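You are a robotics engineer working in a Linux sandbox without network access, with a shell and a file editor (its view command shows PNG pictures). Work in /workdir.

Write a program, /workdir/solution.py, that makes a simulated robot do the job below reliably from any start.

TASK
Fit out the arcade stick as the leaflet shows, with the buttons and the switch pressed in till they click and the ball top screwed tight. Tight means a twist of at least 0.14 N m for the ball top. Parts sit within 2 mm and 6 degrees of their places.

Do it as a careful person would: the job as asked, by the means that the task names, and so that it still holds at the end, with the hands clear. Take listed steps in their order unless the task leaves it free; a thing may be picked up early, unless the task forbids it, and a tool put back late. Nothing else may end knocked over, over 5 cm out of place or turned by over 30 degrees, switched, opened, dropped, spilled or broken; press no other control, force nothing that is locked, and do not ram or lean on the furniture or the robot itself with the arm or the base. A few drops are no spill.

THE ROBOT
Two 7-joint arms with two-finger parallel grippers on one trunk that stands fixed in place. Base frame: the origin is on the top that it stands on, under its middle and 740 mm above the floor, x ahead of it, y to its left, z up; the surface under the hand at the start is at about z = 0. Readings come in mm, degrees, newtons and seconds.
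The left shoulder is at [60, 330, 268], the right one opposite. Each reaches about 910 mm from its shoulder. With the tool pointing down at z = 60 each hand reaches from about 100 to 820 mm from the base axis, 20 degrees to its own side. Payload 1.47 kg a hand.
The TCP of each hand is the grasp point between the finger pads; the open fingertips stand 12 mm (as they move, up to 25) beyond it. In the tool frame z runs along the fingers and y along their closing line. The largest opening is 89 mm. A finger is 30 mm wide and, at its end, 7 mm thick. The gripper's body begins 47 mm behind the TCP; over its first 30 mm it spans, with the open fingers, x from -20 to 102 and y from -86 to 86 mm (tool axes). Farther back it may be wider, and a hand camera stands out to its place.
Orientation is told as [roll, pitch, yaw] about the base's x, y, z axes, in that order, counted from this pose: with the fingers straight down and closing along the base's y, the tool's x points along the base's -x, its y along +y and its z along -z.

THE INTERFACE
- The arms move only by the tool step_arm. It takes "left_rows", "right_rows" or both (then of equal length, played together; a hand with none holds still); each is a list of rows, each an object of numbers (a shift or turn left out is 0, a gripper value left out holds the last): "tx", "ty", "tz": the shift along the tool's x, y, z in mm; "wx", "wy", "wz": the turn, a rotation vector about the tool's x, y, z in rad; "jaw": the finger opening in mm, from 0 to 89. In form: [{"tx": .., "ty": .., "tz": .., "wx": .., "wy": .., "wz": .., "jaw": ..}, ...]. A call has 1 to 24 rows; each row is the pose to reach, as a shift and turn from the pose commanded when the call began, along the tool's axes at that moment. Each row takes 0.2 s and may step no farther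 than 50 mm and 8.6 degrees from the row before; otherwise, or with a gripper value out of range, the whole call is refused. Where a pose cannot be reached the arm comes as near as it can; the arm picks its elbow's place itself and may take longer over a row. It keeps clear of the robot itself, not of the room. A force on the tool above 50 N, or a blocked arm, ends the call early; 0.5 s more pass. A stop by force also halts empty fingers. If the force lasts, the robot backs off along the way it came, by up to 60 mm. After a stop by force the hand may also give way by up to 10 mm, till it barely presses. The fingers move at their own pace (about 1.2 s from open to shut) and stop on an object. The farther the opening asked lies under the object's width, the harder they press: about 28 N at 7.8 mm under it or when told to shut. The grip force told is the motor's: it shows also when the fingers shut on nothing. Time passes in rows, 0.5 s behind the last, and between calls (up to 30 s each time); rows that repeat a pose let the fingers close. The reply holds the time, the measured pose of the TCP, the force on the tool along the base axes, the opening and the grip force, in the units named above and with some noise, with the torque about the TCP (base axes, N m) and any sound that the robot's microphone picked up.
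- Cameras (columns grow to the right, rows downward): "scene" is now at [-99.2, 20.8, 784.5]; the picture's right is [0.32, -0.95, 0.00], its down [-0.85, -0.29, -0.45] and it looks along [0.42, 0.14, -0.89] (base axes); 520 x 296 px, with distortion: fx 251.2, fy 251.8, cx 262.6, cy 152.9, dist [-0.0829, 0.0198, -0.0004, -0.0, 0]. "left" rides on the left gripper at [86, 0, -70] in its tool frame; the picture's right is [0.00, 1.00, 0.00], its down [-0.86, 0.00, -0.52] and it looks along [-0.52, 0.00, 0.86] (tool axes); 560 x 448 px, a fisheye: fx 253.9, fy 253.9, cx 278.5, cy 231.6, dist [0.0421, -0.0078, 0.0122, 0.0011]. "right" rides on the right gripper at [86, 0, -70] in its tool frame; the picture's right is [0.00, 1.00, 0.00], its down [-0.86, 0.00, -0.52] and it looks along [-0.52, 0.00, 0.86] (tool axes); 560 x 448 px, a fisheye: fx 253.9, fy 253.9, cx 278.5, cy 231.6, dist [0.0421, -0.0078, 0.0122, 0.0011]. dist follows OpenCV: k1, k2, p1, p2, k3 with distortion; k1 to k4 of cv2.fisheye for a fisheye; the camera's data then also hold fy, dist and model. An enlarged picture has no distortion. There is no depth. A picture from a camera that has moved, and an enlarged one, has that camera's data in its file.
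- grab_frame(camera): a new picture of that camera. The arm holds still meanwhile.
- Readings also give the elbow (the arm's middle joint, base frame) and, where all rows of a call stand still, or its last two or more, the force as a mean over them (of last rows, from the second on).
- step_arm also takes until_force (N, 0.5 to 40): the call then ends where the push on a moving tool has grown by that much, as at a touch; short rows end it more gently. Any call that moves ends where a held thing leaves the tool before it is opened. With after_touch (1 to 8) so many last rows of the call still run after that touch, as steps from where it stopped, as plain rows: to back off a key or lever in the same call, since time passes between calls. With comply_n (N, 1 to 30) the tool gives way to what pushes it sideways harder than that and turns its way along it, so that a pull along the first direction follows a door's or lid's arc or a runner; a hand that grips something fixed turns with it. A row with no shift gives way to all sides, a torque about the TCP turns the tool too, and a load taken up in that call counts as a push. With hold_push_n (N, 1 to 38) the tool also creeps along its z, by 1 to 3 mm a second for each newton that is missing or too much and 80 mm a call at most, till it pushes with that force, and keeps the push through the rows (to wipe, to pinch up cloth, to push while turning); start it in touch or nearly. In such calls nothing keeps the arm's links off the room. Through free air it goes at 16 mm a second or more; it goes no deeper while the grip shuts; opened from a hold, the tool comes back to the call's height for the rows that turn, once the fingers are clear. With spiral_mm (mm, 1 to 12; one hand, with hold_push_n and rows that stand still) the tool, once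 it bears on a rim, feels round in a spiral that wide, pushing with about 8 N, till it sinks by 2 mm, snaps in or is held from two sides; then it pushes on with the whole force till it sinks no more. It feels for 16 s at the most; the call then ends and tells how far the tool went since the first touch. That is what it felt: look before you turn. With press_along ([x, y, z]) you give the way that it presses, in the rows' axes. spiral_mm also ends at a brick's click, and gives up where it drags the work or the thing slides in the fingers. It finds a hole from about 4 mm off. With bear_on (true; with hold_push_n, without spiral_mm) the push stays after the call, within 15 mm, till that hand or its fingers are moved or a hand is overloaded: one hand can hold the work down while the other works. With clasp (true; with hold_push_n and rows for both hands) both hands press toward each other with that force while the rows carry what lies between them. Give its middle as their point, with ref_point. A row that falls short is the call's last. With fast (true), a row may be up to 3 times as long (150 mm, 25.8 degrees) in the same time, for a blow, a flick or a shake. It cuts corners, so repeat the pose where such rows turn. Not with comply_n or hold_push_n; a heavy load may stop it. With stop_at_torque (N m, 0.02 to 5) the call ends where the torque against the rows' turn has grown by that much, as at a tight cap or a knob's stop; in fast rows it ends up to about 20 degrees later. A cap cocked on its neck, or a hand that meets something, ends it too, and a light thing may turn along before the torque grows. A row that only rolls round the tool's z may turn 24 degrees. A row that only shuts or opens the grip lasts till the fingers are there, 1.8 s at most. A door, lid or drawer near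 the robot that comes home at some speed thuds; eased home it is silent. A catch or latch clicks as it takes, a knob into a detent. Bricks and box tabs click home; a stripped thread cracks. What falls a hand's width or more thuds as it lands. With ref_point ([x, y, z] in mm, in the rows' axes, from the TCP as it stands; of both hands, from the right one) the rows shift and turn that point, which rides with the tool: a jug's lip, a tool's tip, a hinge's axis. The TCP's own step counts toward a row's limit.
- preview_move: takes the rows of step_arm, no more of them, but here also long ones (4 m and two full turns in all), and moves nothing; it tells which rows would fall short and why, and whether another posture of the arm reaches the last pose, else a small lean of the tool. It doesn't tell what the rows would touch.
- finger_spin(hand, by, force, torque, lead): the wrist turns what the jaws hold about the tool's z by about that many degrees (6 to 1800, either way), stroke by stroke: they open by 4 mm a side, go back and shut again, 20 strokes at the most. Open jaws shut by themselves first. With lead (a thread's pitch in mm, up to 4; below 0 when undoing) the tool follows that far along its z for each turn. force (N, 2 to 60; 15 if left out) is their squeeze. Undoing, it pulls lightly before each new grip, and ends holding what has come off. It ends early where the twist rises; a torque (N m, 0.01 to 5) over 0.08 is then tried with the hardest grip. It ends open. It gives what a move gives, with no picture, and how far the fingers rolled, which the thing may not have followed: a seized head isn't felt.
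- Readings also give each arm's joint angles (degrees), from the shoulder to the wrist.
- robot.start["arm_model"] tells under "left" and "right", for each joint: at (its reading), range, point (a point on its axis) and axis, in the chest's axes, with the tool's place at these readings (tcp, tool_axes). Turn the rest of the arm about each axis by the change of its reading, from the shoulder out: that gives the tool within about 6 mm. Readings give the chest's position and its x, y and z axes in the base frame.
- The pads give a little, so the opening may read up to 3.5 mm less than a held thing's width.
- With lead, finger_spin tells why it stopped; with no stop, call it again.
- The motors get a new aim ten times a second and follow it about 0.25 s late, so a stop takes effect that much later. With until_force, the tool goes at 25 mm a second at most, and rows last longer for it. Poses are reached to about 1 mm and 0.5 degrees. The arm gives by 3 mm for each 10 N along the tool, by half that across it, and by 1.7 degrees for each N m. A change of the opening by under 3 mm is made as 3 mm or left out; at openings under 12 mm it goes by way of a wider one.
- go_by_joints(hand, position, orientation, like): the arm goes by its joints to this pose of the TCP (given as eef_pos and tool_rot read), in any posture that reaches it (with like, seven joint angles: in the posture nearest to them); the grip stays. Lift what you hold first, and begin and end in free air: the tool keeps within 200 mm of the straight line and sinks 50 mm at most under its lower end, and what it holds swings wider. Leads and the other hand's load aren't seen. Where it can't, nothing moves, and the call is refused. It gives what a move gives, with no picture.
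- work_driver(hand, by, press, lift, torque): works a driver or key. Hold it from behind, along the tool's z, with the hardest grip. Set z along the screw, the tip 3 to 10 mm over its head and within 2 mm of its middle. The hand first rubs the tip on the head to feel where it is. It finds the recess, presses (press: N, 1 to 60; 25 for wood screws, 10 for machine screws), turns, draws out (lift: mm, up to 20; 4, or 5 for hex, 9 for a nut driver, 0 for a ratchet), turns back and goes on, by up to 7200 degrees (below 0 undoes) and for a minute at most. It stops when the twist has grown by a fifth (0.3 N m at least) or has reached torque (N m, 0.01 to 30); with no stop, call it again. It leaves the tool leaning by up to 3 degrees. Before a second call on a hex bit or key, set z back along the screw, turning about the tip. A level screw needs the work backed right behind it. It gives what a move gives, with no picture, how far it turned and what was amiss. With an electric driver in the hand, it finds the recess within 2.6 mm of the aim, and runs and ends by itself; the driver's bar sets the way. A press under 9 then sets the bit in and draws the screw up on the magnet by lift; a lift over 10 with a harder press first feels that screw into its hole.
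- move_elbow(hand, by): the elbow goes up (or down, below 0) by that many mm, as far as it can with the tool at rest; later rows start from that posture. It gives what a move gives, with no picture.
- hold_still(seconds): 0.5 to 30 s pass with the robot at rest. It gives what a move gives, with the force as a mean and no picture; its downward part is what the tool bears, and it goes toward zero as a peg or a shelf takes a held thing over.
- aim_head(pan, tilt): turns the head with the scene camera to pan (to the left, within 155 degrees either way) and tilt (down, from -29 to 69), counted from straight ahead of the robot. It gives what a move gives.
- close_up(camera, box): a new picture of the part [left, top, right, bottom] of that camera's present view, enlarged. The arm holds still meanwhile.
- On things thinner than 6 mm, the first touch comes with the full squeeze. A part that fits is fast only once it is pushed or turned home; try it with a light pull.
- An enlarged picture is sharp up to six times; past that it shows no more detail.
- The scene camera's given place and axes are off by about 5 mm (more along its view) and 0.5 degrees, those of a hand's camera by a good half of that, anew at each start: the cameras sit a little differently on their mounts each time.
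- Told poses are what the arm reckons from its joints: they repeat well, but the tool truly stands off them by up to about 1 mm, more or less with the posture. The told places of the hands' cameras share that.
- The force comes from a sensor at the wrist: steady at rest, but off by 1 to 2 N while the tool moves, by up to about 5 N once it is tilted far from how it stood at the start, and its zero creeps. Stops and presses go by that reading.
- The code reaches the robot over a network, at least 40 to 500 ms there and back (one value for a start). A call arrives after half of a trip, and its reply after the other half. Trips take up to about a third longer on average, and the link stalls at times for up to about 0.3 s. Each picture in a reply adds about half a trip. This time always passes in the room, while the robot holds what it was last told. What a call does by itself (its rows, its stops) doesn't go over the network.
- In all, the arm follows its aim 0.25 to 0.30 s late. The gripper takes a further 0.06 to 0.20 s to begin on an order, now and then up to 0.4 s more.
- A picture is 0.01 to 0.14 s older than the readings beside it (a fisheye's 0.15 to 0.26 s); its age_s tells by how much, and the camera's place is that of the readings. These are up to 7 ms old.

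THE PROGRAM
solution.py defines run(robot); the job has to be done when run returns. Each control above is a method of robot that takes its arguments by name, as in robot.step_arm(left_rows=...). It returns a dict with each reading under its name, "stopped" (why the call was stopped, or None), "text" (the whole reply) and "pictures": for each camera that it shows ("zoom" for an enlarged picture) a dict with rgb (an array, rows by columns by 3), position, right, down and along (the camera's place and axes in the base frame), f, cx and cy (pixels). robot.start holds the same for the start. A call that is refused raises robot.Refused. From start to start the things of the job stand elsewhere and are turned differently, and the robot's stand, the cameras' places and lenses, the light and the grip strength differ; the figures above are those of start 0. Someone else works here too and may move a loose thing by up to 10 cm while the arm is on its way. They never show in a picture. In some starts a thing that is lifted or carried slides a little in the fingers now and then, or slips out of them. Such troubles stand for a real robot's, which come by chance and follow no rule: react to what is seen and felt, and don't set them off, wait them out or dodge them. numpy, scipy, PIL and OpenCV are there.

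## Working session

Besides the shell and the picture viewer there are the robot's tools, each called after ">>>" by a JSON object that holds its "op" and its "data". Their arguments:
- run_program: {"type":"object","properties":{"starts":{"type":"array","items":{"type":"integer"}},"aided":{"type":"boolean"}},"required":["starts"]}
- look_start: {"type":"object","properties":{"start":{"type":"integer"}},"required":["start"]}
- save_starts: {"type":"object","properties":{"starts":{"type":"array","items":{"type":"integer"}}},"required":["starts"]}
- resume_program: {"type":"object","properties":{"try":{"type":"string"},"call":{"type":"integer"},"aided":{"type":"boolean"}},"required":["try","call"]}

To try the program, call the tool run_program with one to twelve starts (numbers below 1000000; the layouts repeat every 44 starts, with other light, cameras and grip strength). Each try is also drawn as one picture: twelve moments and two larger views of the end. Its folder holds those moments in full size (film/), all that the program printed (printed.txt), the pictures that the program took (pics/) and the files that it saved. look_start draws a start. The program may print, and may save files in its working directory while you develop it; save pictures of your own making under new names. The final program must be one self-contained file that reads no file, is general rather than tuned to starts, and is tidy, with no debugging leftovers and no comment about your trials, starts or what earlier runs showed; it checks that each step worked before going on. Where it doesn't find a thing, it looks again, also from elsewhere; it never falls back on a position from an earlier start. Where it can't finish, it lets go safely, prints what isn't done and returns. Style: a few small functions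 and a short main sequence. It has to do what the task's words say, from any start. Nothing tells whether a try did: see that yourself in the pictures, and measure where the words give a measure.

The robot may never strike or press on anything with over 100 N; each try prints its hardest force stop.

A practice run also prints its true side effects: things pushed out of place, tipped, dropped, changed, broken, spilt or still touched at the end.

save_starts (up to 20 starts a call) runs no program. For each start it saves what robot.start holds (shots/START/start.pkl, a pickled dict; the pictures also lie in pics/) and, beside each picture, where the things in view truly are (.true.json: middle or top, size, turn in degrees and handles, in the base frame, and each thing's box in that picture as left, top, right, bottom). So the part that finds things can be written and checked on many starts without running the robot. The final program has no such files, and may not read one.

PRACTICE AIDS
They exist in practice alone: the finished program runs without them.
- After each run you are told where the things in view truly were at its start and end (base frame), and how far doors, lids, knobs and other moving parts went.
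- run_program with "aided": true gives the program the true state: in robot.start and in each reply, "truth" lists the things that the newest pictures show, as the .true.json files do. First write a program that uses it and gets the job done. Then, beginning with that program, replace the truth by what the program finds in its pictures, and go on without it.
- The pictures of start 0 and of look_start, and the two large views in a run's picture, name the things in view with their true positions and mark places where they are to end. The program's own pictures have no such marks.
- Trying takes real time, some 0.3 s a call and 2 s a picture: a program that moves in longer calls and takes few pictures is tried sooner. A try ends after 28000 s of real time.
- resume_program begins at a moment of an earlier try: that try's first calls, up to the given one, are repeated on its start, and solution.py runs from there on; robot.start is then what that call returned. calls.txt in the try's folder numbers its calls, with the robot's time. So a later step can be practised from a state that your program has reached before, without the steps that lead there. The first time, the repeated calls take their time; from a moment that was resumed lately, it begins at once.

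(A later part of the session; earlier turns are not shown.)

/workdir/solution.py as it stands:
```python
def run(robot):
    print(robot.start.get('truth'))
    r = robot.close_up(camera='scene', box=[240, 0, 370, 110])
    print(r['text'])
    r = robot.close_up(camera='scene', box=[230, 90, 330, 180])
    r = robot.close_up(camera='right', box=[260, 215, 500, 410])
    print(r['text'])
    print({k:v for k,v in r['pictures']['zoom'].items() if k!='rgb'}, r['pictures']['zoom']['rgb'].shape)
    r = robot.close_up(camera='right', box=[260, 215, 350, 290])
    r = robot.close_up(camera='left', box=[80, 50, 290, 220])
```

>>> {"op": "run_program", "data": {"starts": [0], "aided": true}}

```text
start 0: the program ran to its end; ended at 2 s after 5 calls; force stops 0; side effects: none; picture: runs/003_start0/film.png
truly, at the start (base frame, mm): shaft sleeve middle [137.0, 251.0, 16.0], turned 10.0 degrees; dust washer middle [324.0, 334.0, 13.0], turned 90.0 degrees; large arcade button middle [310.0, -262.0, 14.0], turned 159.0 degrees; large arcade button middle [452.0, 361.0, 18.0], turned 167.0 degrees; large arcade button middle [433.0, -140.0, 18.0], turned 94.0 degrees; large arcade button middle [181.0, 277.0, 14.0], turned -160.0 degrees; large arcade button middle [441.0, -258.0, 14.0], turned -13.0 degrees; large arcade button middle [170.0, 25.0, 14.0], turned -151.0 degrees; large arcade button middle [244.0, 501.0, 14.0], turned -7.0 degrees; large arcade button middle [98.0, -54.0, 14.0], turned 94.0 degrees; small arcade button middle [468.0, -22.0, 14.0], turned 166.0 degrees; small arcade button middle [165.0, 441.0, 14.0], turned 120.0 degrees; small arcade button middle [323.0, -82.0, 18.0], turned 75.0 degrees; rocker switch middle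 [192.0, -201.0, 8.0], turned -18.0 degrees; ball top middle [449.0, 477.0, 17.0], turned -143.0 degrees; kitting tray middle [352.0, 365.0, 9.0], turned -90.0 degrees
truly, at the end (base frame, mm): shaft sleeve middle [137.0, 251.0, 16.0], turned 10.0 degrees; dust washer middle [324.0, 334.0, 13.0], turned 90.0 degrees; large arcade button middle [310.0, -262.0, 14.0], turned 159.0 degrees; large arcade button middle [452.0, 361.0, 18.0], turned 167.0 degrees; large arcade button middle [433.0, -140.0, 18.0], turned 94.0 degrees; large arcade button middle [181.0, 277.0, 14.0], turned -160.0 degrees; large arcade button middle [441.0, -258.0, 14.0], turned -13.0 degrees; large arcade button middle [170.0, 25.0, 14.0], turned -151.0 degrees; large arcade button middle [244.0, 501.0, 14.0], turned -7.0 degrees; large arcade button middle [98.0, -54.0, 14.0], turned 94.0 degrees; small arcade button middle [468.0, -22.0, 14.0], turned 166.0 degrees; small arcade button middle [165.0, 441.0, 14.0], turned 120.0 degrees; small arcade button middle [323.0, -82.0, 18.0], turned 75.0 degrees; rocker switch middle [192.0, -201.0, 8.0], turned -18.0 degrees; ball top middle [449.0, 477.0, 17.0], turned -143.0 degrees; kitting tray middle [352.0, 365.0, 9.0], turned -90.0 degrees
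, {'name': 'dust washer', 'centre': [324.0, 334.0, 13.0], 'size': [38.0, 36.0, 2.0], 'yaw': 90.0, 'tilt': 0, 'foot_top_z': [12.0, 14.0]}, {'name': 'large arcade button', 'centre': [310.0, -262.0, 14.0], 'size': [33.0, 33.0, 27.0], 'yaw': 159.0, 'tilt': 0, 'foot_top_z': [0.0, 27.0]}, {'name': 'large arcade button', 'centre': [452.0, 361.0, 18.0], 'size': [33.0, 33.0, 27.0], 'yaw': 167.0, 'tilt': 0, 'foot_top_z': [4.0, 31.0]}, {'name': 'large arcade button', 'centre': [433.0, -140.0, 18.0], 'size': [33.0, 33.0, 27.0], 'yaw': 94.0, 'tilt': 0, 'foot_top_z': [4.0, 31.0]}, {'name': 'large arcade button', 'centre': [181.0, 277.0, 14.0], 'size': [33.0, 33.0, 27.0], 'yaw': -160.0, 'tilt': 0, 'foot_top_z': [0.0, 27.0]}, {'name': 'large arcade button', 'centre': [441.0, -258.0, 14.0], 'size': [33.0, 33.0, 27.0], 'yaw': -13.0, 'tilt': 0, 'foot_top_z': [0.0, 27.0]}, {'name': 'large arcade button', 'centre': [170.0, 25.0, 14.0], 'size': [33.0, 33.0, 27.0], 'yaw': -151.0, 'tilt': 0, 'foot_top_z': [0.0, 27.0]}, {'name': 'large arcade button', 'centre': [244.0, 501.0, 14.0], 'size': [33.0, 33.0, 27.0], 'yaw': -7.0, 'tilt': 0, 'foot_top_z': [0.0, 27.0]}, {'name': 'large arcade button', 'centre': [98.0, -54.0, 14.0], 'size': [33.0, 33.0, 27.0], 'yaw': 94.0, 'tilt': 0, 'foot_top_z': [0.0, 27.0]}, {'name': 'small arcade button', 'centre': [468.0, -22.0, 14.0], 'size': [27.0, 27.0, 27.0], 'yaw': 166.0, 'tilt': 0, 'foot_top_z': [0.0, 27.0]}, {'name': 'small arcade button', 'centre': [165.0, 441.0, 14.0], 'size': [27.0, 27.0, 27.0], 'yaw': 120.0, 'tilt': 0, 'foot_top_z': [0.0, 27.0]}, {'name': 'small arcade button', 'centre': [323.0, -82.0, 18.0], 'size': [27.0, 27.0, 27.0], 'yaw': 75.0, 'tilt': 0, 'foot_top_z': [4.0, 31.0]}, {'name': 'rocker switch', 'centre': [192.0, -201.0, 8.0], 'size': [22.0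, 16.0, 22.0], 'yaw': -18.0, 'tilt': 84, 'foot_top_z': [-2.0, 17.0]}, {'name': 'ball top', 'centre': [449.0, 477.0, 17.0], 'size': [35.0, 35.0, 33.0], 'yaw': -143.0, 'tilt': 0, 'foot_top_z': [0.0, 33.0]}, {'name': 'kitting tray', 'centre': [352.0, 365.0, 9.0], 'size': [130.0, 236.0, 18.0], 'yaw': -90.0, 'tilt': 0, 'foot_top_z': [0.0, 18.0]}]
2.54 times; it has an f, cx and cy of its own
1.49 times; it has an f, cx and cy of its own
{'position': array([296.2, -80.5, 417.2]), 'right': array([ 7.e-04,  1.e+00, -4.e-04]), 'down': array([ 8.562e-01, -4.000e-04,  5.166e-01]), 'along': array([ 5.166e-01, -6.000e-04, -8.562e-01]), 'f': 379.3, 'cx': 32.3, 'cy': 83.5, 'age_s': 0.225} (560, 560, 3)
```

```bash
cd /workdir; ls -R runs/003_start0; cat runs/003_start0/calls.txt; cat runs/003_start0/printed.txt | tail -8; cat runs/003_start0/pics/*zoom*.json
```

```text
runs/003_start0:
calls.txt
film
film.png
pics
printed.txt
solution.py

runs/003_start0/film:
00_0s.png
01_0s.png
02_0s.png
03_0s.png
04_0s.png
05_0s.png
06_2s.png
07_2s.png
08_2s.png
09_2s.png
10_2s.png
11_2s.png

runs/003_start0/pics:
000_left.json
000_left.png
000_right.json
000_right.png
000_scene.json
000_scene.png
001_zoom.json
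001_zoom.png
002_zoom.json
002_zoom.png
003_zoom.json
003_zoom.png
004_zoom.json
004_zoom.png
005_zoom.json
005_zoom.png
1 0.2 s close_up
2 0.5 s close_up
3 0.8 s close_up
4 1.0 s close_up
5 1.4 s close_up
[{'name': 'shaft sleeve', 'centre': [137.0, 251.0, 16.0], 'size': [13.0, 13.0, 31.0], 'yaw': 10.0, 'tilt': 0, 'foot_top_z': [0.0, 31.0]}, {'name': 'dust washer', 'centre': [324.0, 334.0, 13.0], 'size': [38.0, 36.0, 2.0], 'yaw': 90.0, 'tilt': 0, 'foot_top_z': [12.0, 14.0]}, {'name': 'large arcade button', 'centre': [310.0, -262.0, 14.0], 'size': [33.0, 33.0, 27.0], 'yaw': 159.0, 'tilt': 0, 'foot_top_z': [0.0, 27.0]}, {'name': 'large arcade button', 'centre': [452.0, 361.0, 18.0], 'size': [33.0, 33.0, 27.0], 'yaw': 167.0, 'tilt': 0, 'foot_top_z': [4.0, 31.0]}, {'name': 'large arcade button', 'centre': [433.0, -140.0, 18.0], 'size': [33.0, 33.0, 27.0], 'yaw': 94.0, 'tilt': 0, 'foot_top_z': [4.0, 31.0]}, {'name': 'large arcade button', 'centre': [181.0, 277.0, 14.0], 'size': [33.0, 33.0, 27.0], 'yaw': -160.0, 'tilt': 0, 'foot_top_z': [0.0, 27.0]}, {'name': 'large arcade button', 'centre': [441.0, -258.0, 14.0], 'size': [33.0, 33.0, 27.0], 'yaw': -13.0, 'tilt': 0, 'foot_top_z': [0.0, 27.0]}, {'name': 'large arcade button', 'centre': [170.0, 25.0, 14.0], 'size': [33.0, 33.0, 27.0], 'yaw': -151.0, 'tilt': 0, 'foot_top_z': [0.0, 27.0]}, {'name': 'large arcade button', 'centre': [244.0, 501.0, 14.0], 'size': [33.0, 33.0, 27.0], 'yaw': -7.0, 'tilt': 0, 'foot_top_z': [0.0, 27.0]}, {'name': 'large arcade button', 'centre': [98.0, -54.0, 14.0], 'size': [33.0, 33.0, 27.0], 'yaw': 94.0, 'tilt': 0, 'foot_top_z': [0.0, 27.0]}, {'name': 'small arcade button', 'centre': [468.0, -22.0, 14.0], 'size': [27.0, 27.0, 27.0], 'yaw': 166.0, 'tilt': 0, 'foot_top_z': [0.0, 27.0]}, {'name': 'small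 arcade button', 'centre': [165.0, 441.0, 14.0], 'size': [27.0, 27.0, 27.0], 'yaw': 120.0, 'tilt': 0, 'foot_top_z': [0.0, 27.0]}, {'name': 'small arcade button', 'centre': [323.0, -82.0, 18.0], 'size': [27.0, 27.0, 27.0], 'yaw': 75.0, 'tilt': 0, 'foot_top_z': [4.0, 31.0]}, {'name': 'rocker switch', 'centre': [192.0, -201.0, 8.0], 'size': [22.0, 16.0, 22.0], 'yaw': -18.0, 'tilt': 84, 'foot_top_z': [-2.0, 17.0]}, {'name': 'ball top', 'centre': [449.0, 477.0, 17.0], 'size': [35.0, 35.0, 33.0], 'yaw': -143.0, 'tilt': 0, 'foot_top_z': [0.0, 33.0]}, {'name': 'kitting tray', 'centre': [352.0, 365.0, 9.0], 'size': [130.0, 236.0, 18.0], 'yaw': -90.0, 'tilt': 0, 'foot_top_z': [0.0, 18.0]}]
2.54 times; it has an f, cx and cy of its own
1.49 times; it has an f, cx and cy of its own
{'position': array([296.2, -80.5, 417.2]), 'right': array([ 7.e-04,  1.e+00, -4.e-04]), 'down': array([ 8.562e-01, -4.000e-04,  5.166e-01]), 'along': array([ 5.166e-01, -6.000e-04, -8.562e-01]), 'f': 379.3, 'cx': 32.3, 'cy': 83.5, 'age_s': 0.225} (560, 560, 3)
{"position": [-99.2, 20.8, 784.5], "right": [0.3231, -0.9463, 0.0], "down": [-0.8463, -0.289, -0.4475], "along": [0.4235, 0.1446, -0.8943], "f": 638.0, "cx": 147.1, "cy": 404.3, "age_s": 0.023}{"position": [-99.2, 20.8, 784.5], "right": [0.3231, -0.9463, 0.0], "down": [-0.8463, -0.289, -0.4475], "along": [0.4235, 0.1446, -0.8943], "f": 818.4, "cx": 202.4, "cy": 206.4, "age_s": 0.034}{"position": [296.2, -80.5, 417.2], "right": [0.0007, 1.0, -0.0004], "down": [0.8562, -0.0004, 0.5166], "along": [0.5166, -0.0006, -0.8562], "f": 379.3, "cx": 32.3, "cy": 83.5, "age_s": 0.225}{"position": [296.2, -80.5, 417.2], "right": [0.0007, 1.0, -0.0004], "down": [0.8562, -0.0004, 0.5166], "along": [0.5166, -0.0007, -0.8562], "f": 1525.9, "cx": 112.8, "cy": 148.5, "age_s":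 0.25}{"position": [286.1, 275.0, 396.9], "right": [0.0002, 1.0, 0.0014], "down": [0.8574, -0.0009, 0.5148], "along": [0.5148, 0.0011, -0.8574], "f": 455.8, "cx": 535.4, "cy": 535.3, "age_s": 0.227}
```

View /workdir/runs/003_start0/film.png

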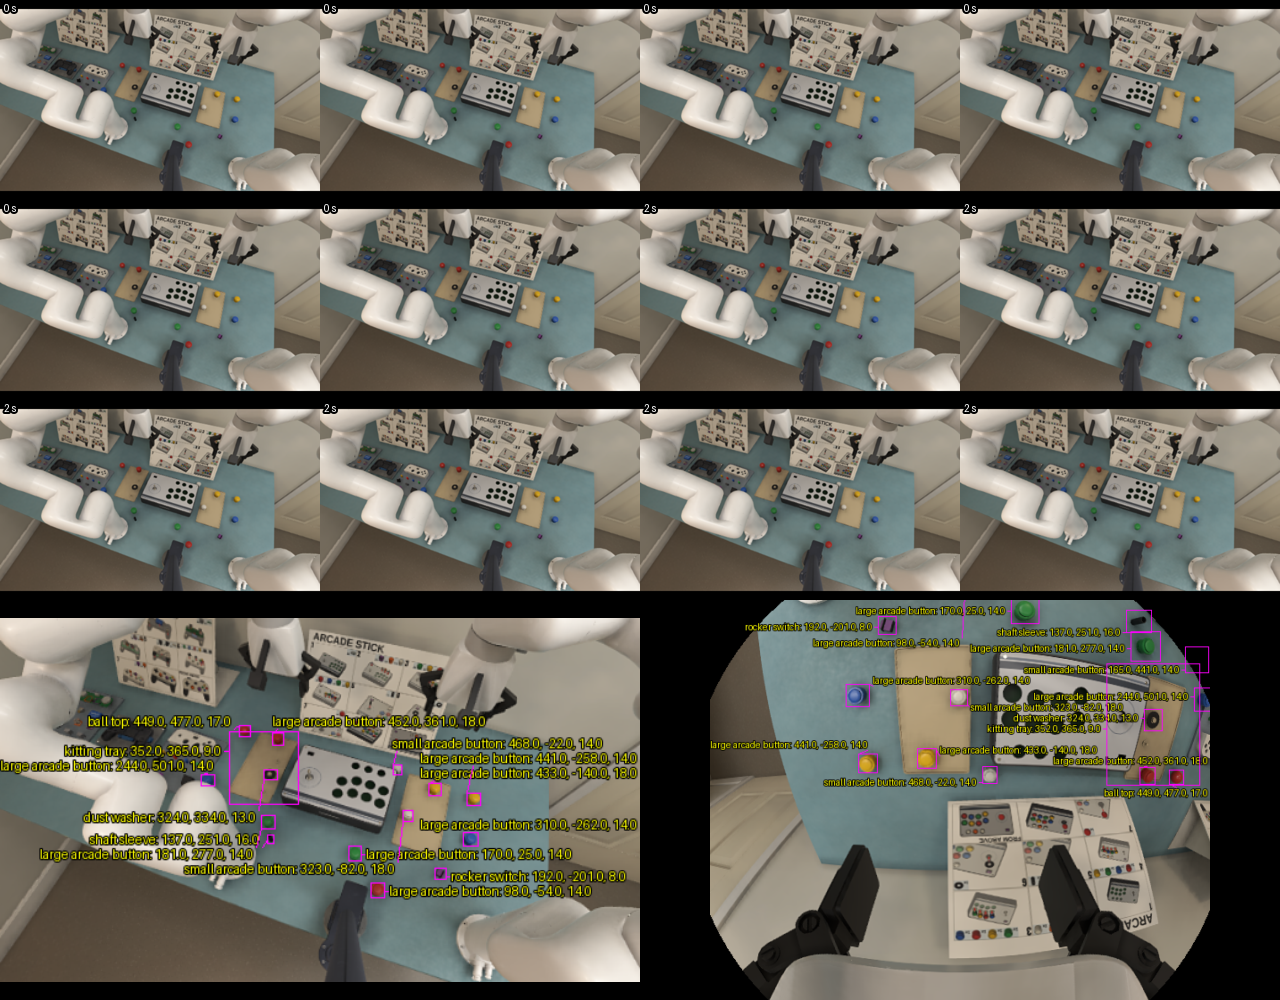

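View /workdir/runs/003_start0/pics/001_zoom.png

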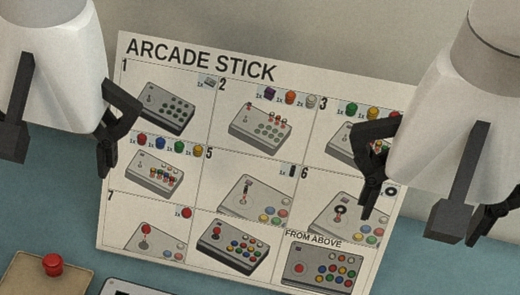

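View /workdir/runs/003_start0/pics/003_zoom.png

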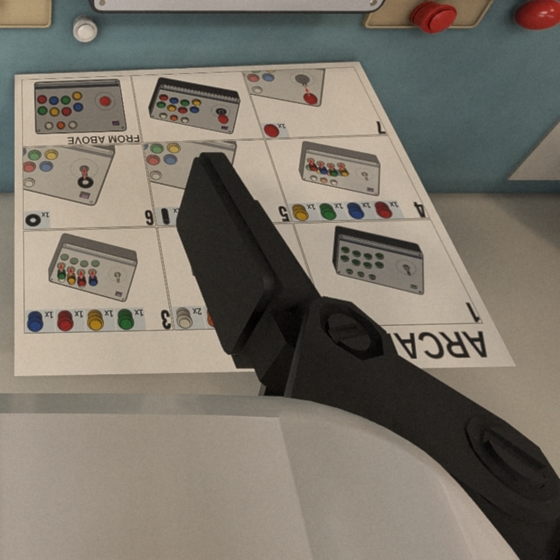

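View /workdir/runs/003_start0/pics/004_zoom.png

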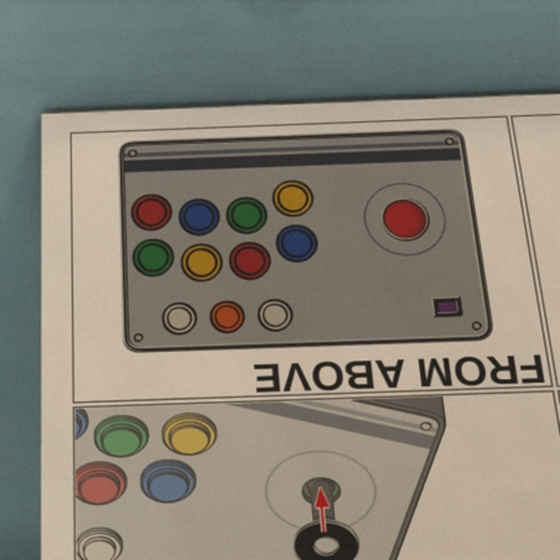

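View /workdir/runs/003_start0/pics/005_zoom.png

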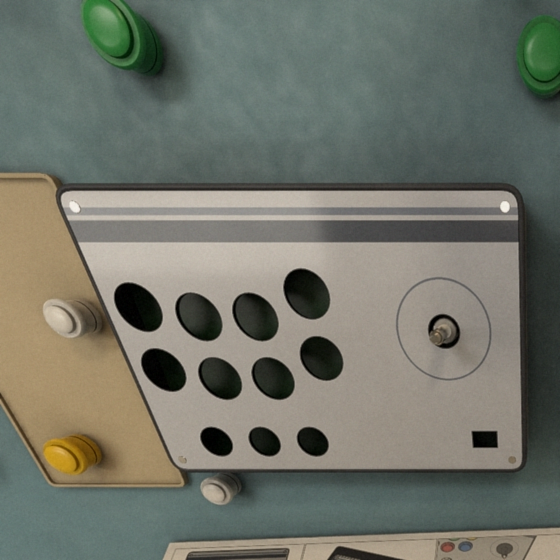

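```bash
mkdir -p /workdir/dev; cd /workdir; cat > dev/motion0.py <<'E'
import numpy as np, cv2
from scipy.spatial.transform import Rotation as Rot
R0 = np.diag([-1., 1., -1.])
def rot_of(rpy): return Rot.from_euler('xyz', rpy, degrees=True).as_matrix() @ R0
def rpy_of(R): return Rot.from_matrix(R @ R0.T).as_euler('xyz', degrees=True)
class Arm:
    def __init__(s, robot, hand):
        s.robot, s.hand = robot, hand
        s.r = robot.start
        s.p = np.array(s.r[hand+'_eef_pos']); s.R = rot_of(s.r[hand+'_tool_rot'])
    def rows(s, p, R, jaw=None, step=45):
        d = s.R.T @ (np.array(p, float)-s.p); w = Rot.from_matrix(s.R.T @ R).as_rotvec()
        n = max(1, int(np.ceil(max(np.linalg.norm(d)/step, np.degrees(np.linalg.norm(w))/8))))
        return d, w, n
    def move(s, p, R=None, jaw=None, step=45, **kw):
        R = s.R if R is None else R
        p = np.array(p, float)
        while True:
            d, w, n = s.rows(p, R, step=step)
            m = min(n, 24)
            rows = [dict(zip(['tx','ty','tz','wx','wy','wz'], map(float, np.r_[d, w]*(i+1)/n))) for i in range(m)]
            if jaw is not None:
                for r in rows: r['jaw'] = jaw
            s.r = s.robot.step_arm(**{s.hand+'_rows': rows}, **kw)
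            s.p = s.p + s.R @ d*m/n; s.R = s.R @ Rot.from_rotvec(w*m/n).as_matrix()
            if s.r['stopped'] or m == n: break
        return s.r
def project(pic, P):
    P = np.atleast_2d(P) - pic['position']
    x, y, z = P @ pic['right'], P @ pic['down'], P @ pic['along']
    if pic.get('model') == 'fisheye':
        r = np.hypot(x, y); th = np.arctan2(r, z); k = pic['dist']
        d = th*(1+k[0]*th**2+k[1]*th**4+k[2]*th**6+k[3]*th**8)/np.maximum(r, 1e-9)
        u, v = x*d, y*d
    else:
        u, v = x/z, y/z
        if 'dist' in pic:
            k1,k2,p1,p2,k3 = pic['dist']; r2 = u*u+v*v; g = 1+k1*r2+k2*r2**2+k3*r2**3
            u, v = u*g+2*p1*u*v+p2*(r2+2*u*u), v*g+p1*(r2+2*v*v)+2*p2*u*v
    return np.c_[pic['f']*u+pic['cx'], pic.get('fy', pic['f'])*v+pic['cy']]
E
cat dev/motion0.py > solution.py; cat >> solution.py <<'E'
def run(robot):
    L, R = Arm(robot,'left'), Arm(robot,'right')
    r = L.move([250, 450, 330]); print(r['text']); print(r['pictures'].keys())
    r = R.move([250, -400, 330]); print(r['text'])
    r = robot.aim_head(pan=5, tilt=45); print(r['text'], r['pictures'].keys())
    r = robot.grab_frame(camera='scene')
    r = R.move([300, 0, 330], rot_of([0,-30,0])); print(r['text'])
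    r = robot.grab_frame(camera='right')
    for b in [[200,60,320,180],[260,60,380,180],[320,60,440,180],[200,130,320,250],[260,130,380,250],[320,130,440,250],[180,40,460,280]]:
        r = robot.close_up(camera='right', box=b)
E
```

```text
(no output)
```

>>> {"op": "run_program", "data": {"starts": [0]}}

```text
start 0: the program ran to its end; ended at 13 s after 13 calls; force stops 0; side effects: none; picture: runs/004_start0/film.png
truly, at the start (base frame, mm): shaft sleeve middle [137.0, 251.0, 16.0], turned 10.0 degrees; dust washer middle [324.0, 334.0, 13.0], turned 90.0 degrees; large arcade button middle [310.0, -262.0, 14.0], turned 159.0 degrees; large arcade button middle [452.0, 361.0, 18.0], turned 167.0 degrees; large arcade button middle [433.0, -140.0, 18.0], turned 94.0 degrees; large arcade button middle [181.0, 277.0, 14.0], turned -160.0 degrees; large arcade button middle [441.0, -258.0, 14.0], turned -13.0 degrees; large arcade button middle [170.0, 25.0, 14.0], turned -151.0 degrees; large arcade button middle [244.0, 501.0, 14.0], turned -7.0 degrees; large arcade button middle [98.0, -54.0, 14.0], turned 94.0 degrees; small arcade button middle [468.0, -22.0, 14.0], turned 166.0 degrees; small arcade button middle [165.0, 441.0, 14.0], turned 120.0 degrees; small arcade button middle [323.0, -82.0, 18.0], turned 75.0 degrees; rocker switch middle [192.0, -201.0, 8.0], turned -18.0 degrees; ball top middle [449.0, 477.0, 17.0], turned -143.0 degrees; kitting tray middle [352.0, 365.0, 9.0], turned -90.0 degrees
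truly, at the end (base frame, mm): shaft sleeve middle [137.0, 251.0, 16.0], turned 10.0 degrees; dust washer middle [324.0, 334.0, 13.0], turned 90.0 degrees; large arcade button middle [310.0, -262.0, 14.0], turned 159.0 degrees; large arcade button middle [452.0, 361.0, 18.0], turned 167.0 degrees; large arcade button middle [433.0, -140.0, 18.0], turned 94.0 degrees; large arcade button middle [181.0, 277.0, 14.0], turned -160.0 degrees; large arcade button middle [441.0, -258.0, 14.0], turned -13.0 degrees; large arcade button middle [170.0, 25.0, 14.0], turned -151.0 degrees; large arcade button middle [244.0, 501.0, 14.0], turned -7.0 degrees; large arcade button middle [98.0, -54.0, 14.0], turned 94.0 degrees; small arcade button middle [468.0, -22.0, 14.0], turned 166.0 degrees; small arcade button middle [165.0, 441.0, 14.0], turned 120.0 degrees; small arcade button middle [323.0, -82.0, 18.0], turned 75.0 degrees; rocker switch middle [192.0, -201.0, 8.0], turned -18.0 degrees; ball top middle [449.0, 477.0, 17.0], turned -143.0 degrees; arcade stick case middle [340.0, 120.0, 46.0], turned -90.0 degrees
1]
left joints allow a turn about the tool's z of: [70.0, -360.0]
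chest position: [-0.2, 0.1, 268.0]
chest axes: [[1.0, 0.0001, 0.0], [-0.0001, 1.0, 0.0], [0.0, 0.0, 1.0]]
head pan, tilt: [18.9, 63.4]
dict_keys([])
t: 4.8
left_eef_pos: [250.0, 450.1, 330.0]
left_tool_rot: [0.1, 0.2, 0.0]
left_contact_force: [0.4, 0.0, 0.1]
left_ft_torque: [0.0, 0.06, 0.0]
left_grip_width: 88.8
left_grip_force: 0.1
left_joint angles: [57.1, -81.4, -32.8, 134.1, -38.0, 119.7, -149.5]
left_elbow: [-70.0, 583.0, 355.9]
right_eef_pos: [251.1, -399.8, 330.9]
right_tool_rot: [0.0, 0.0, 0.0]
right_contact_force: [-0.7, 0.1, -0.2]
right_ft_torque: [-0.01, -0.1, 0.0]
right_grip_width: 88.8
right_grip_force: 0.0
right_joint angles: [38.3, -67.9, -26.6, 139.1, -25.4, 104.9, -159.4]
right_elbow: [-125.1, -506.0, 422.0]
right joints allow a turn about the tool's z of: [360.0, -90.0]
chest position: [-0.2, 0.1, 268.0]
chest axes: [[1.0, 0.0, 0.0], [0.0, 1.0, 0.0], [0.0, 0.0, 1.0]]
head pan, tilt: [18.9, 63.4]
t: 6.3
left_eef_pos: [250.0, 450.1, 330.1]
left_tool_rot: [0.1, 0.2, 0.0]
left_contact_force: [0.2, -0.1, 0.0]
left_ft_torque: [0.01, 0.03, 0.0]
left_grip_width: 88.8
left_grip_force: 0.0
left_joint angles: [57.1, -81.4, -32.8, 134.1, -38.0, 119.7, -149.5]
left_elbow: [-69.9, 582.9, 355.1]
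right_eef_pos: [251.0, -399.7, 330.8]
right_tool_rot: [0.0, 0.0, 0.0]
right_contact_force: [-0.6, 0.1, -0.2]
right_ft_torque: [0.0, -0.08, 0.0]
right_grip_width: 88.8
right_grip_force: 0.1
right_joint angles: [38.3, -67.9, -26.6, 139.2, -25.4, 104.9, -159.4]
right_elbow: [-125.1, -506.0, 422.0]
chest position: [-0.2, 0.1, 268.0]
chest axes: [[1.0, 0.0, 0.0], [0.0, 1.0, 0.0], [0.0, 0.0, 1.0]]
head pan, tilt: [5.0, 44.9] dict_keys([])
t: 10.0
left_eef_pos: [250.2, 449.9, 330.2]
left_tool_rot: [0.0, 0.2, 0.0]
left_contact_force: [0.3, -0.2, 0.0]
left_ft_torque: [0.03, 0.05, 0.0]
left_grip_width: 88.8
left_grip_force: 0.1
left_joint angles: [57.1, -81.4, -32.8, 134.1, -38.0, 119.7, -149.5]
left_elbow: [-69.9, 582.9, 355.1]
right_eef_pos: [300.6, -0.6, 330.1]
right_tool_rot: [0.0, -29.9, -0.1]
right_contact_force: [0.0, -0.5, -0.2]
right_ft_torque: [0.06, -0.01, 0.04]
right_grip_width: 88.8
right_grip_force: 0.1
right_joint angles: [44.5, -26.7, 18.9, 131.6, -20.6, 61.0, -109.3]
right_elbow: [-14.0, -379.0, 552.0]
right joints allow a turn about the tool's z of: [340.0, -70.0]
chest position: [-0.2, 0.1, 268.0]
chest axes: [[1.0, 0.0, 0.0], [0.0, 1.0, 0.0], [0.0, 0.0, 1.0]]
head pan, tilt: [5.0, 44.9]
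```

```bash
cd /workdir; ls runs/004_start0/pics; cat > dev/mont.py <<'E'
import sys, cv2, numpy as np
out=sys.argv[1]; cols=int(sys.argv[2]); size=int(sys.argv[3]); fs=sys.argv[4:]
rot = out.endswith('_r.png')
ims=[]
for f in fs:
    im=cv2.imread(f)
    if rot: im=im[::-1,::-1]
    s=size/max(im.shape[:2]); im=cv2.resize(im,None,fx=s,fy=s,interpolation=cv2.INTER_AREA if s<1 else cv2.INTER_CUBIC)
    im=np.ascontiguousarray(im)
    cv2.putText(im,'/'.join(f.split('/')[-3:]).replace('/pics','').replace('.png',''),(3,12),0,0.42,(0,255,255),1)
    ims.append(im)
h=max(i.shape[0] for i in ims); w=max(i.shape[1] for i in ims)
rows=-(-len(ims)//cols)
M=np.zeros((rows*h,cols*w,3),np.uint8)
for k,im in enumerate(ims): M[k//cols*h:k//cols*h+im.shape[0],k%cols*w:k%cols*w+im.shape[1]]=im
cv2.imwrite(out,M)
E
python3 dev/mont.py /tmp/m_r.png 3 520 runs/004_start0/pics/00[1-9]*.png runs/004_start0/pics/01*.png
```

```text
000_left.json
000_left.png
000_right.json
000_right.png
000_scene.json
000_scene.png
005_scene.json
005_scene.png
007_right.json
007_right.png
008_zoom.json
008_zoom.png
009_zoom.json
009_zoom.png
010_zoom.json
010_zoom.png
011_zoom.json
011_zoom.png
012_zoom.json
012_zoom.png
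014_zoom.json
014_zoom.png
015_zoom.json
015_zoom.png
```

View /tmp/m_r.png

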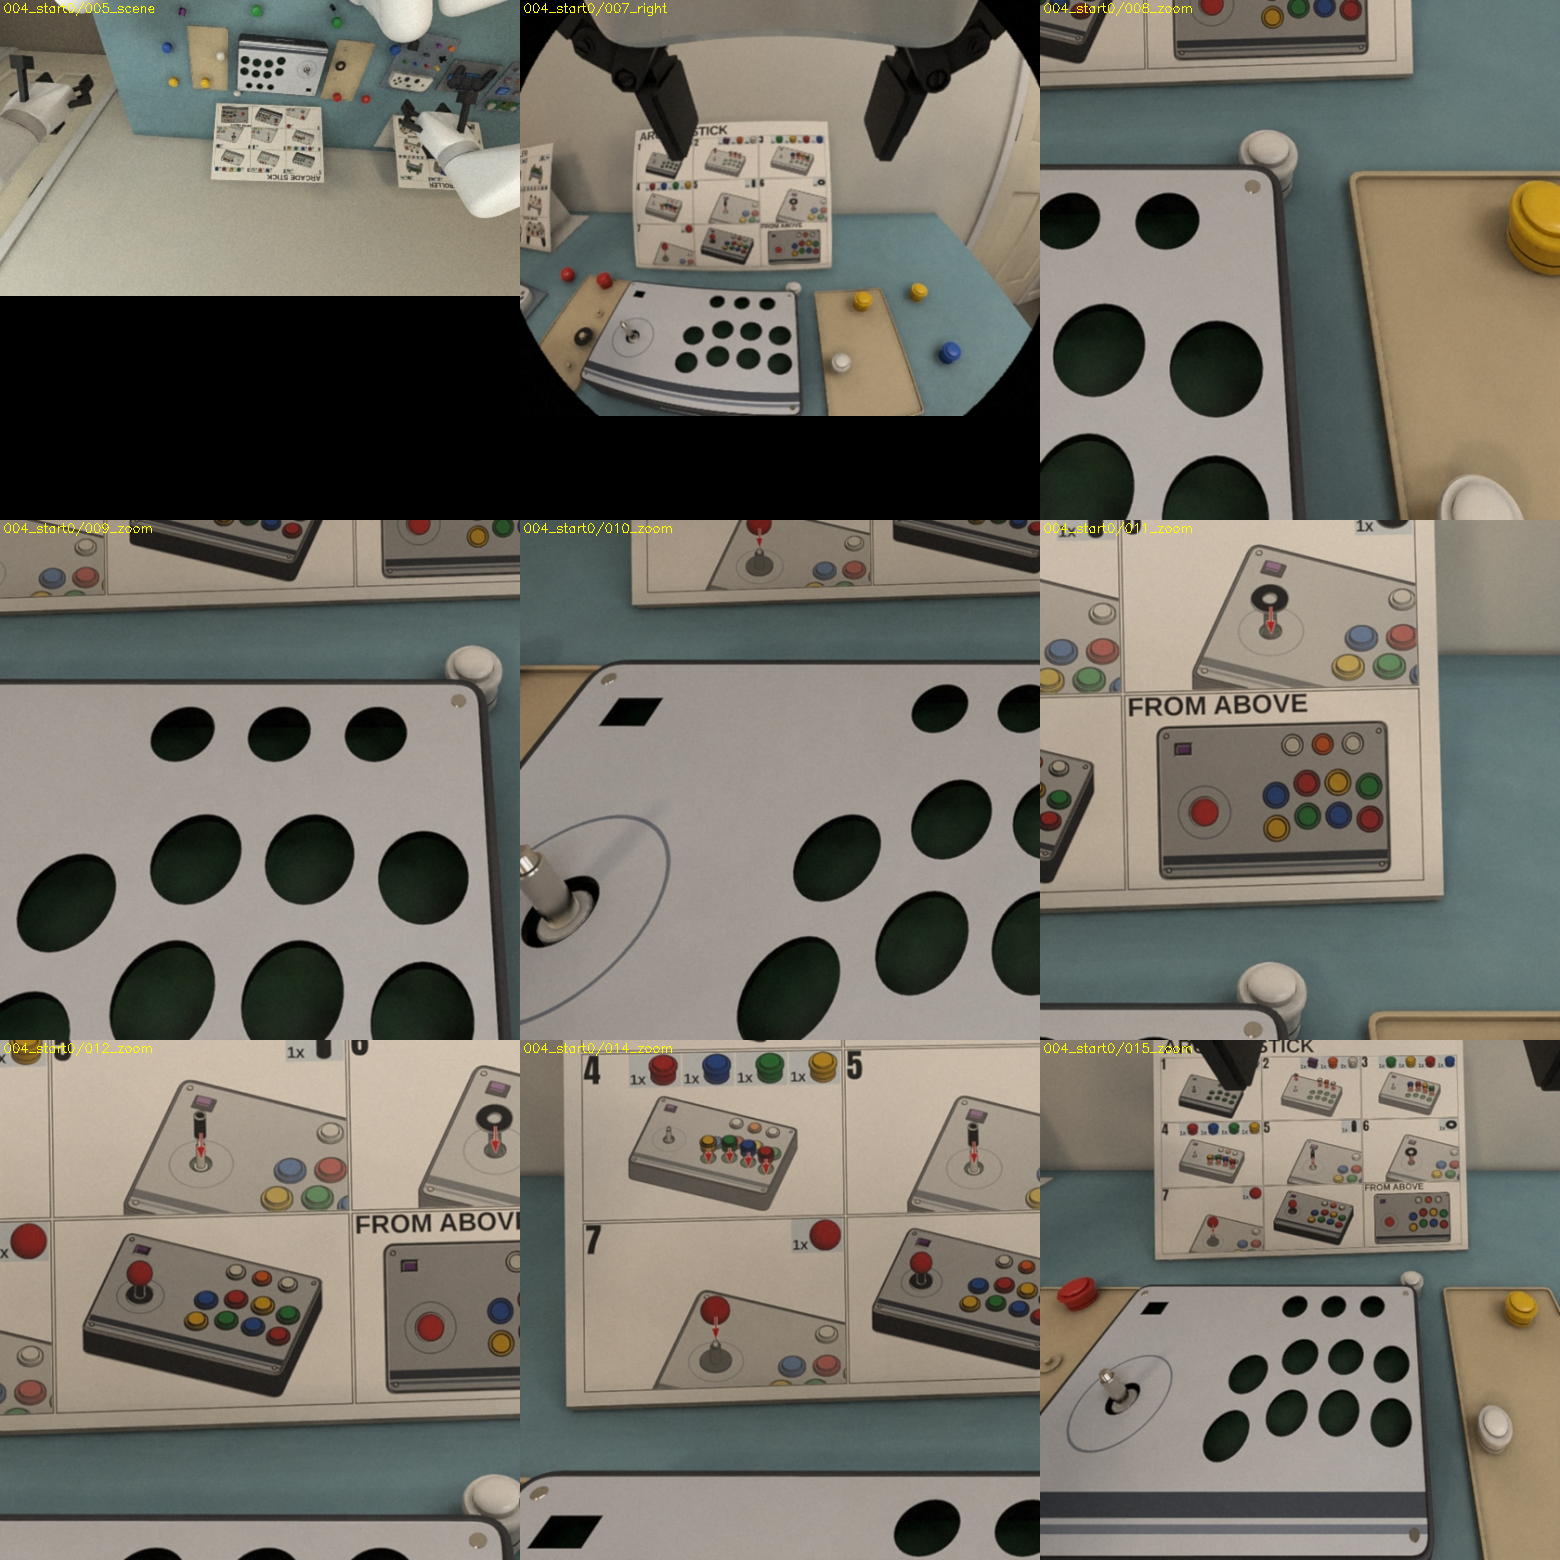

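```bash
cd /workdir; python3 dev/mont.py /tmp/m.png 3 620 $(for s in $(seq 0 11); do echo shots/$s/pics/000_scene.png; done); python3 dev/mont.py /tmp/m2.png 3 620 $(for s in $(seq 12 19); do echo shots/$s/pics/000_scene.png; done)
```

```text
(no output)
```

View /tmp/m.png

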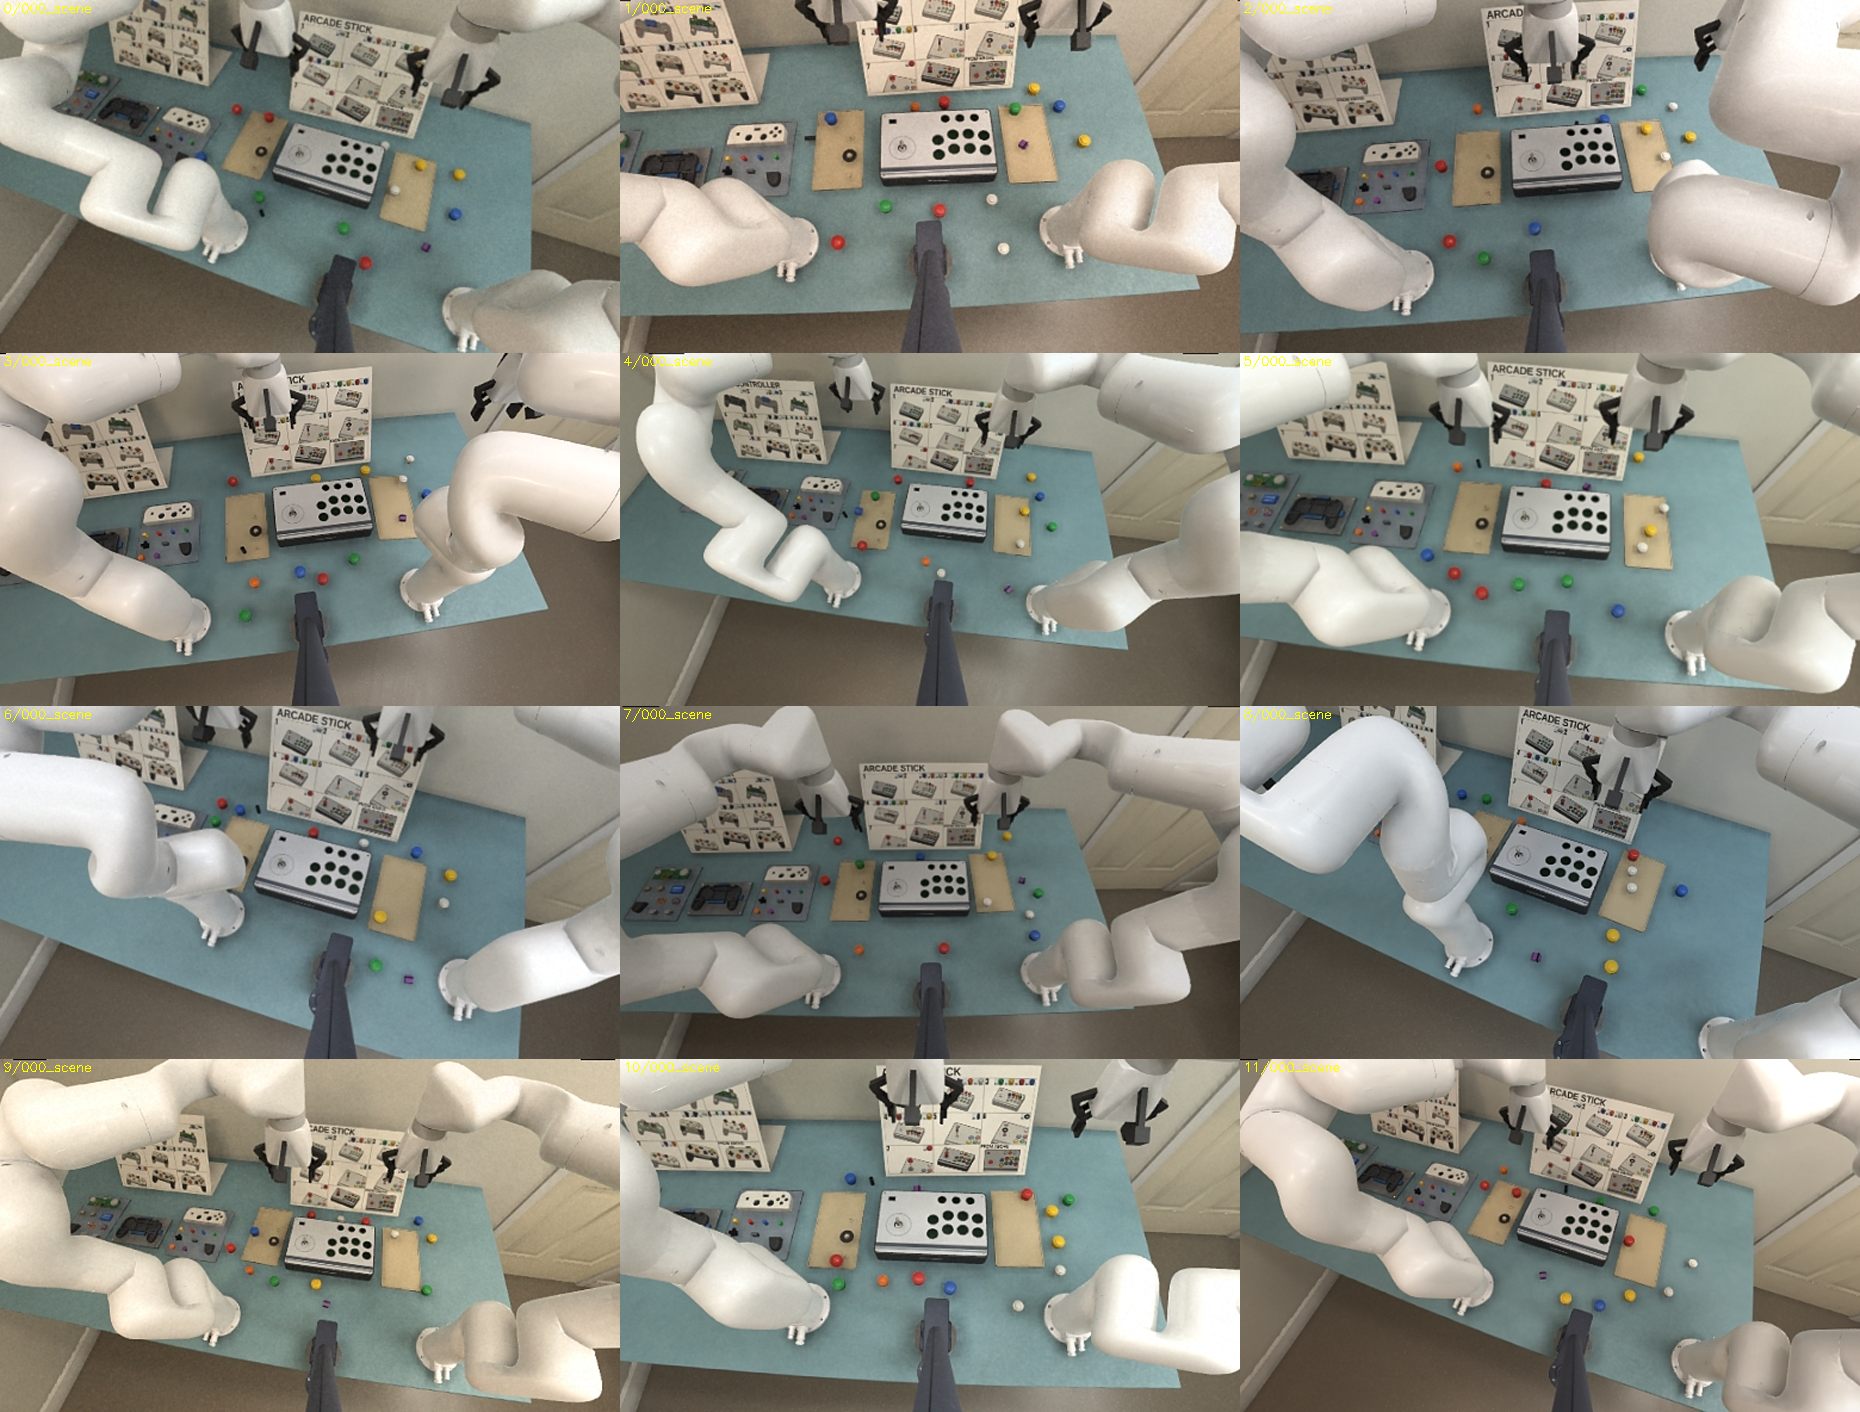

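View /tmp/m2.png

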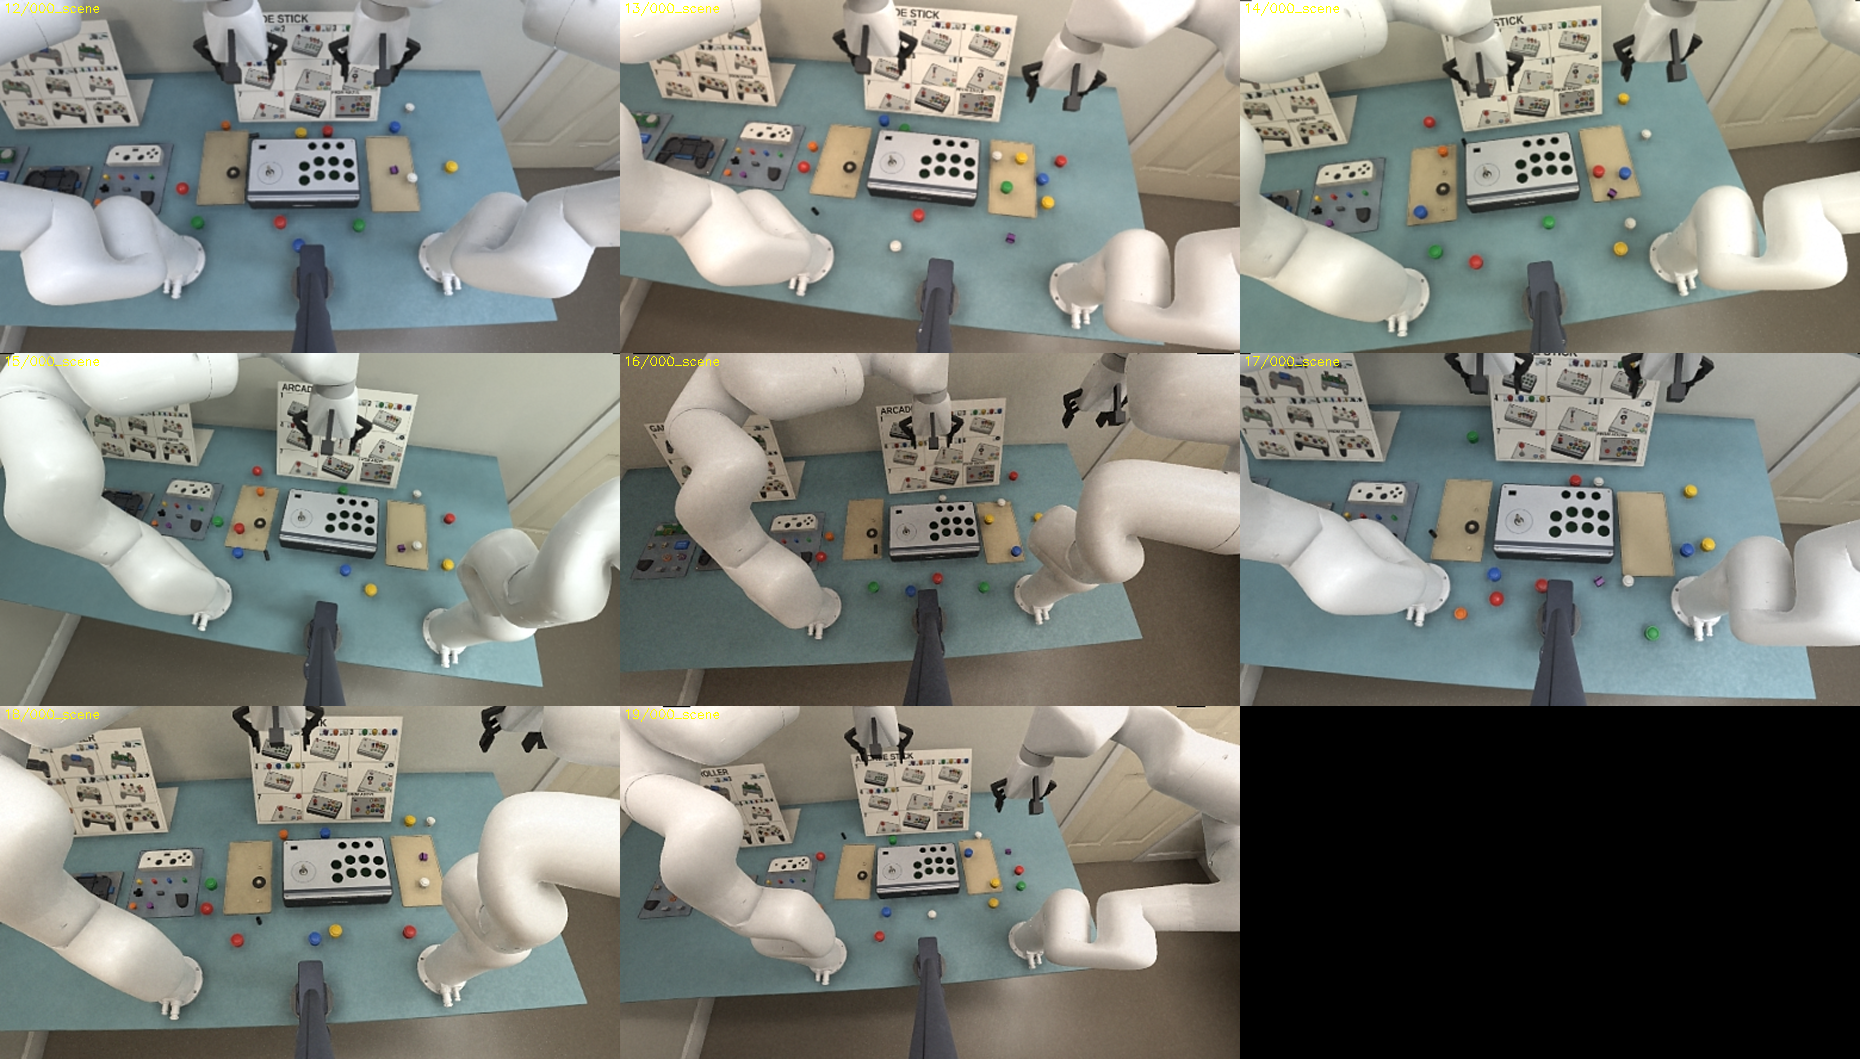

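```bash
cd /workdir; cat dev/motion0.py > solution.py; cat >> solution.py <<'E'
def run(robot):
    L, R = Arm(robot,'left'), Arm(robot,'right')
    w = [t for t in robot.start['truth'] if t['name']=='dust washer'][0]['centre']
    r = L.move([250, 450, 330])
    r = R.move([w[0]-20, w[1]-300, 330], rot_of([0,-30,0]))
    pic = robot.grab_frame(camera='right')['pictures']['right']
    u,v = project(pic,[w[0]+250,w[1]-360,50])[0]
    r = robot.close_up(camera='right', box=[int(u-60),int(v-50),int(u+60),int(v+70)])
E
```

```text
(no output)
```

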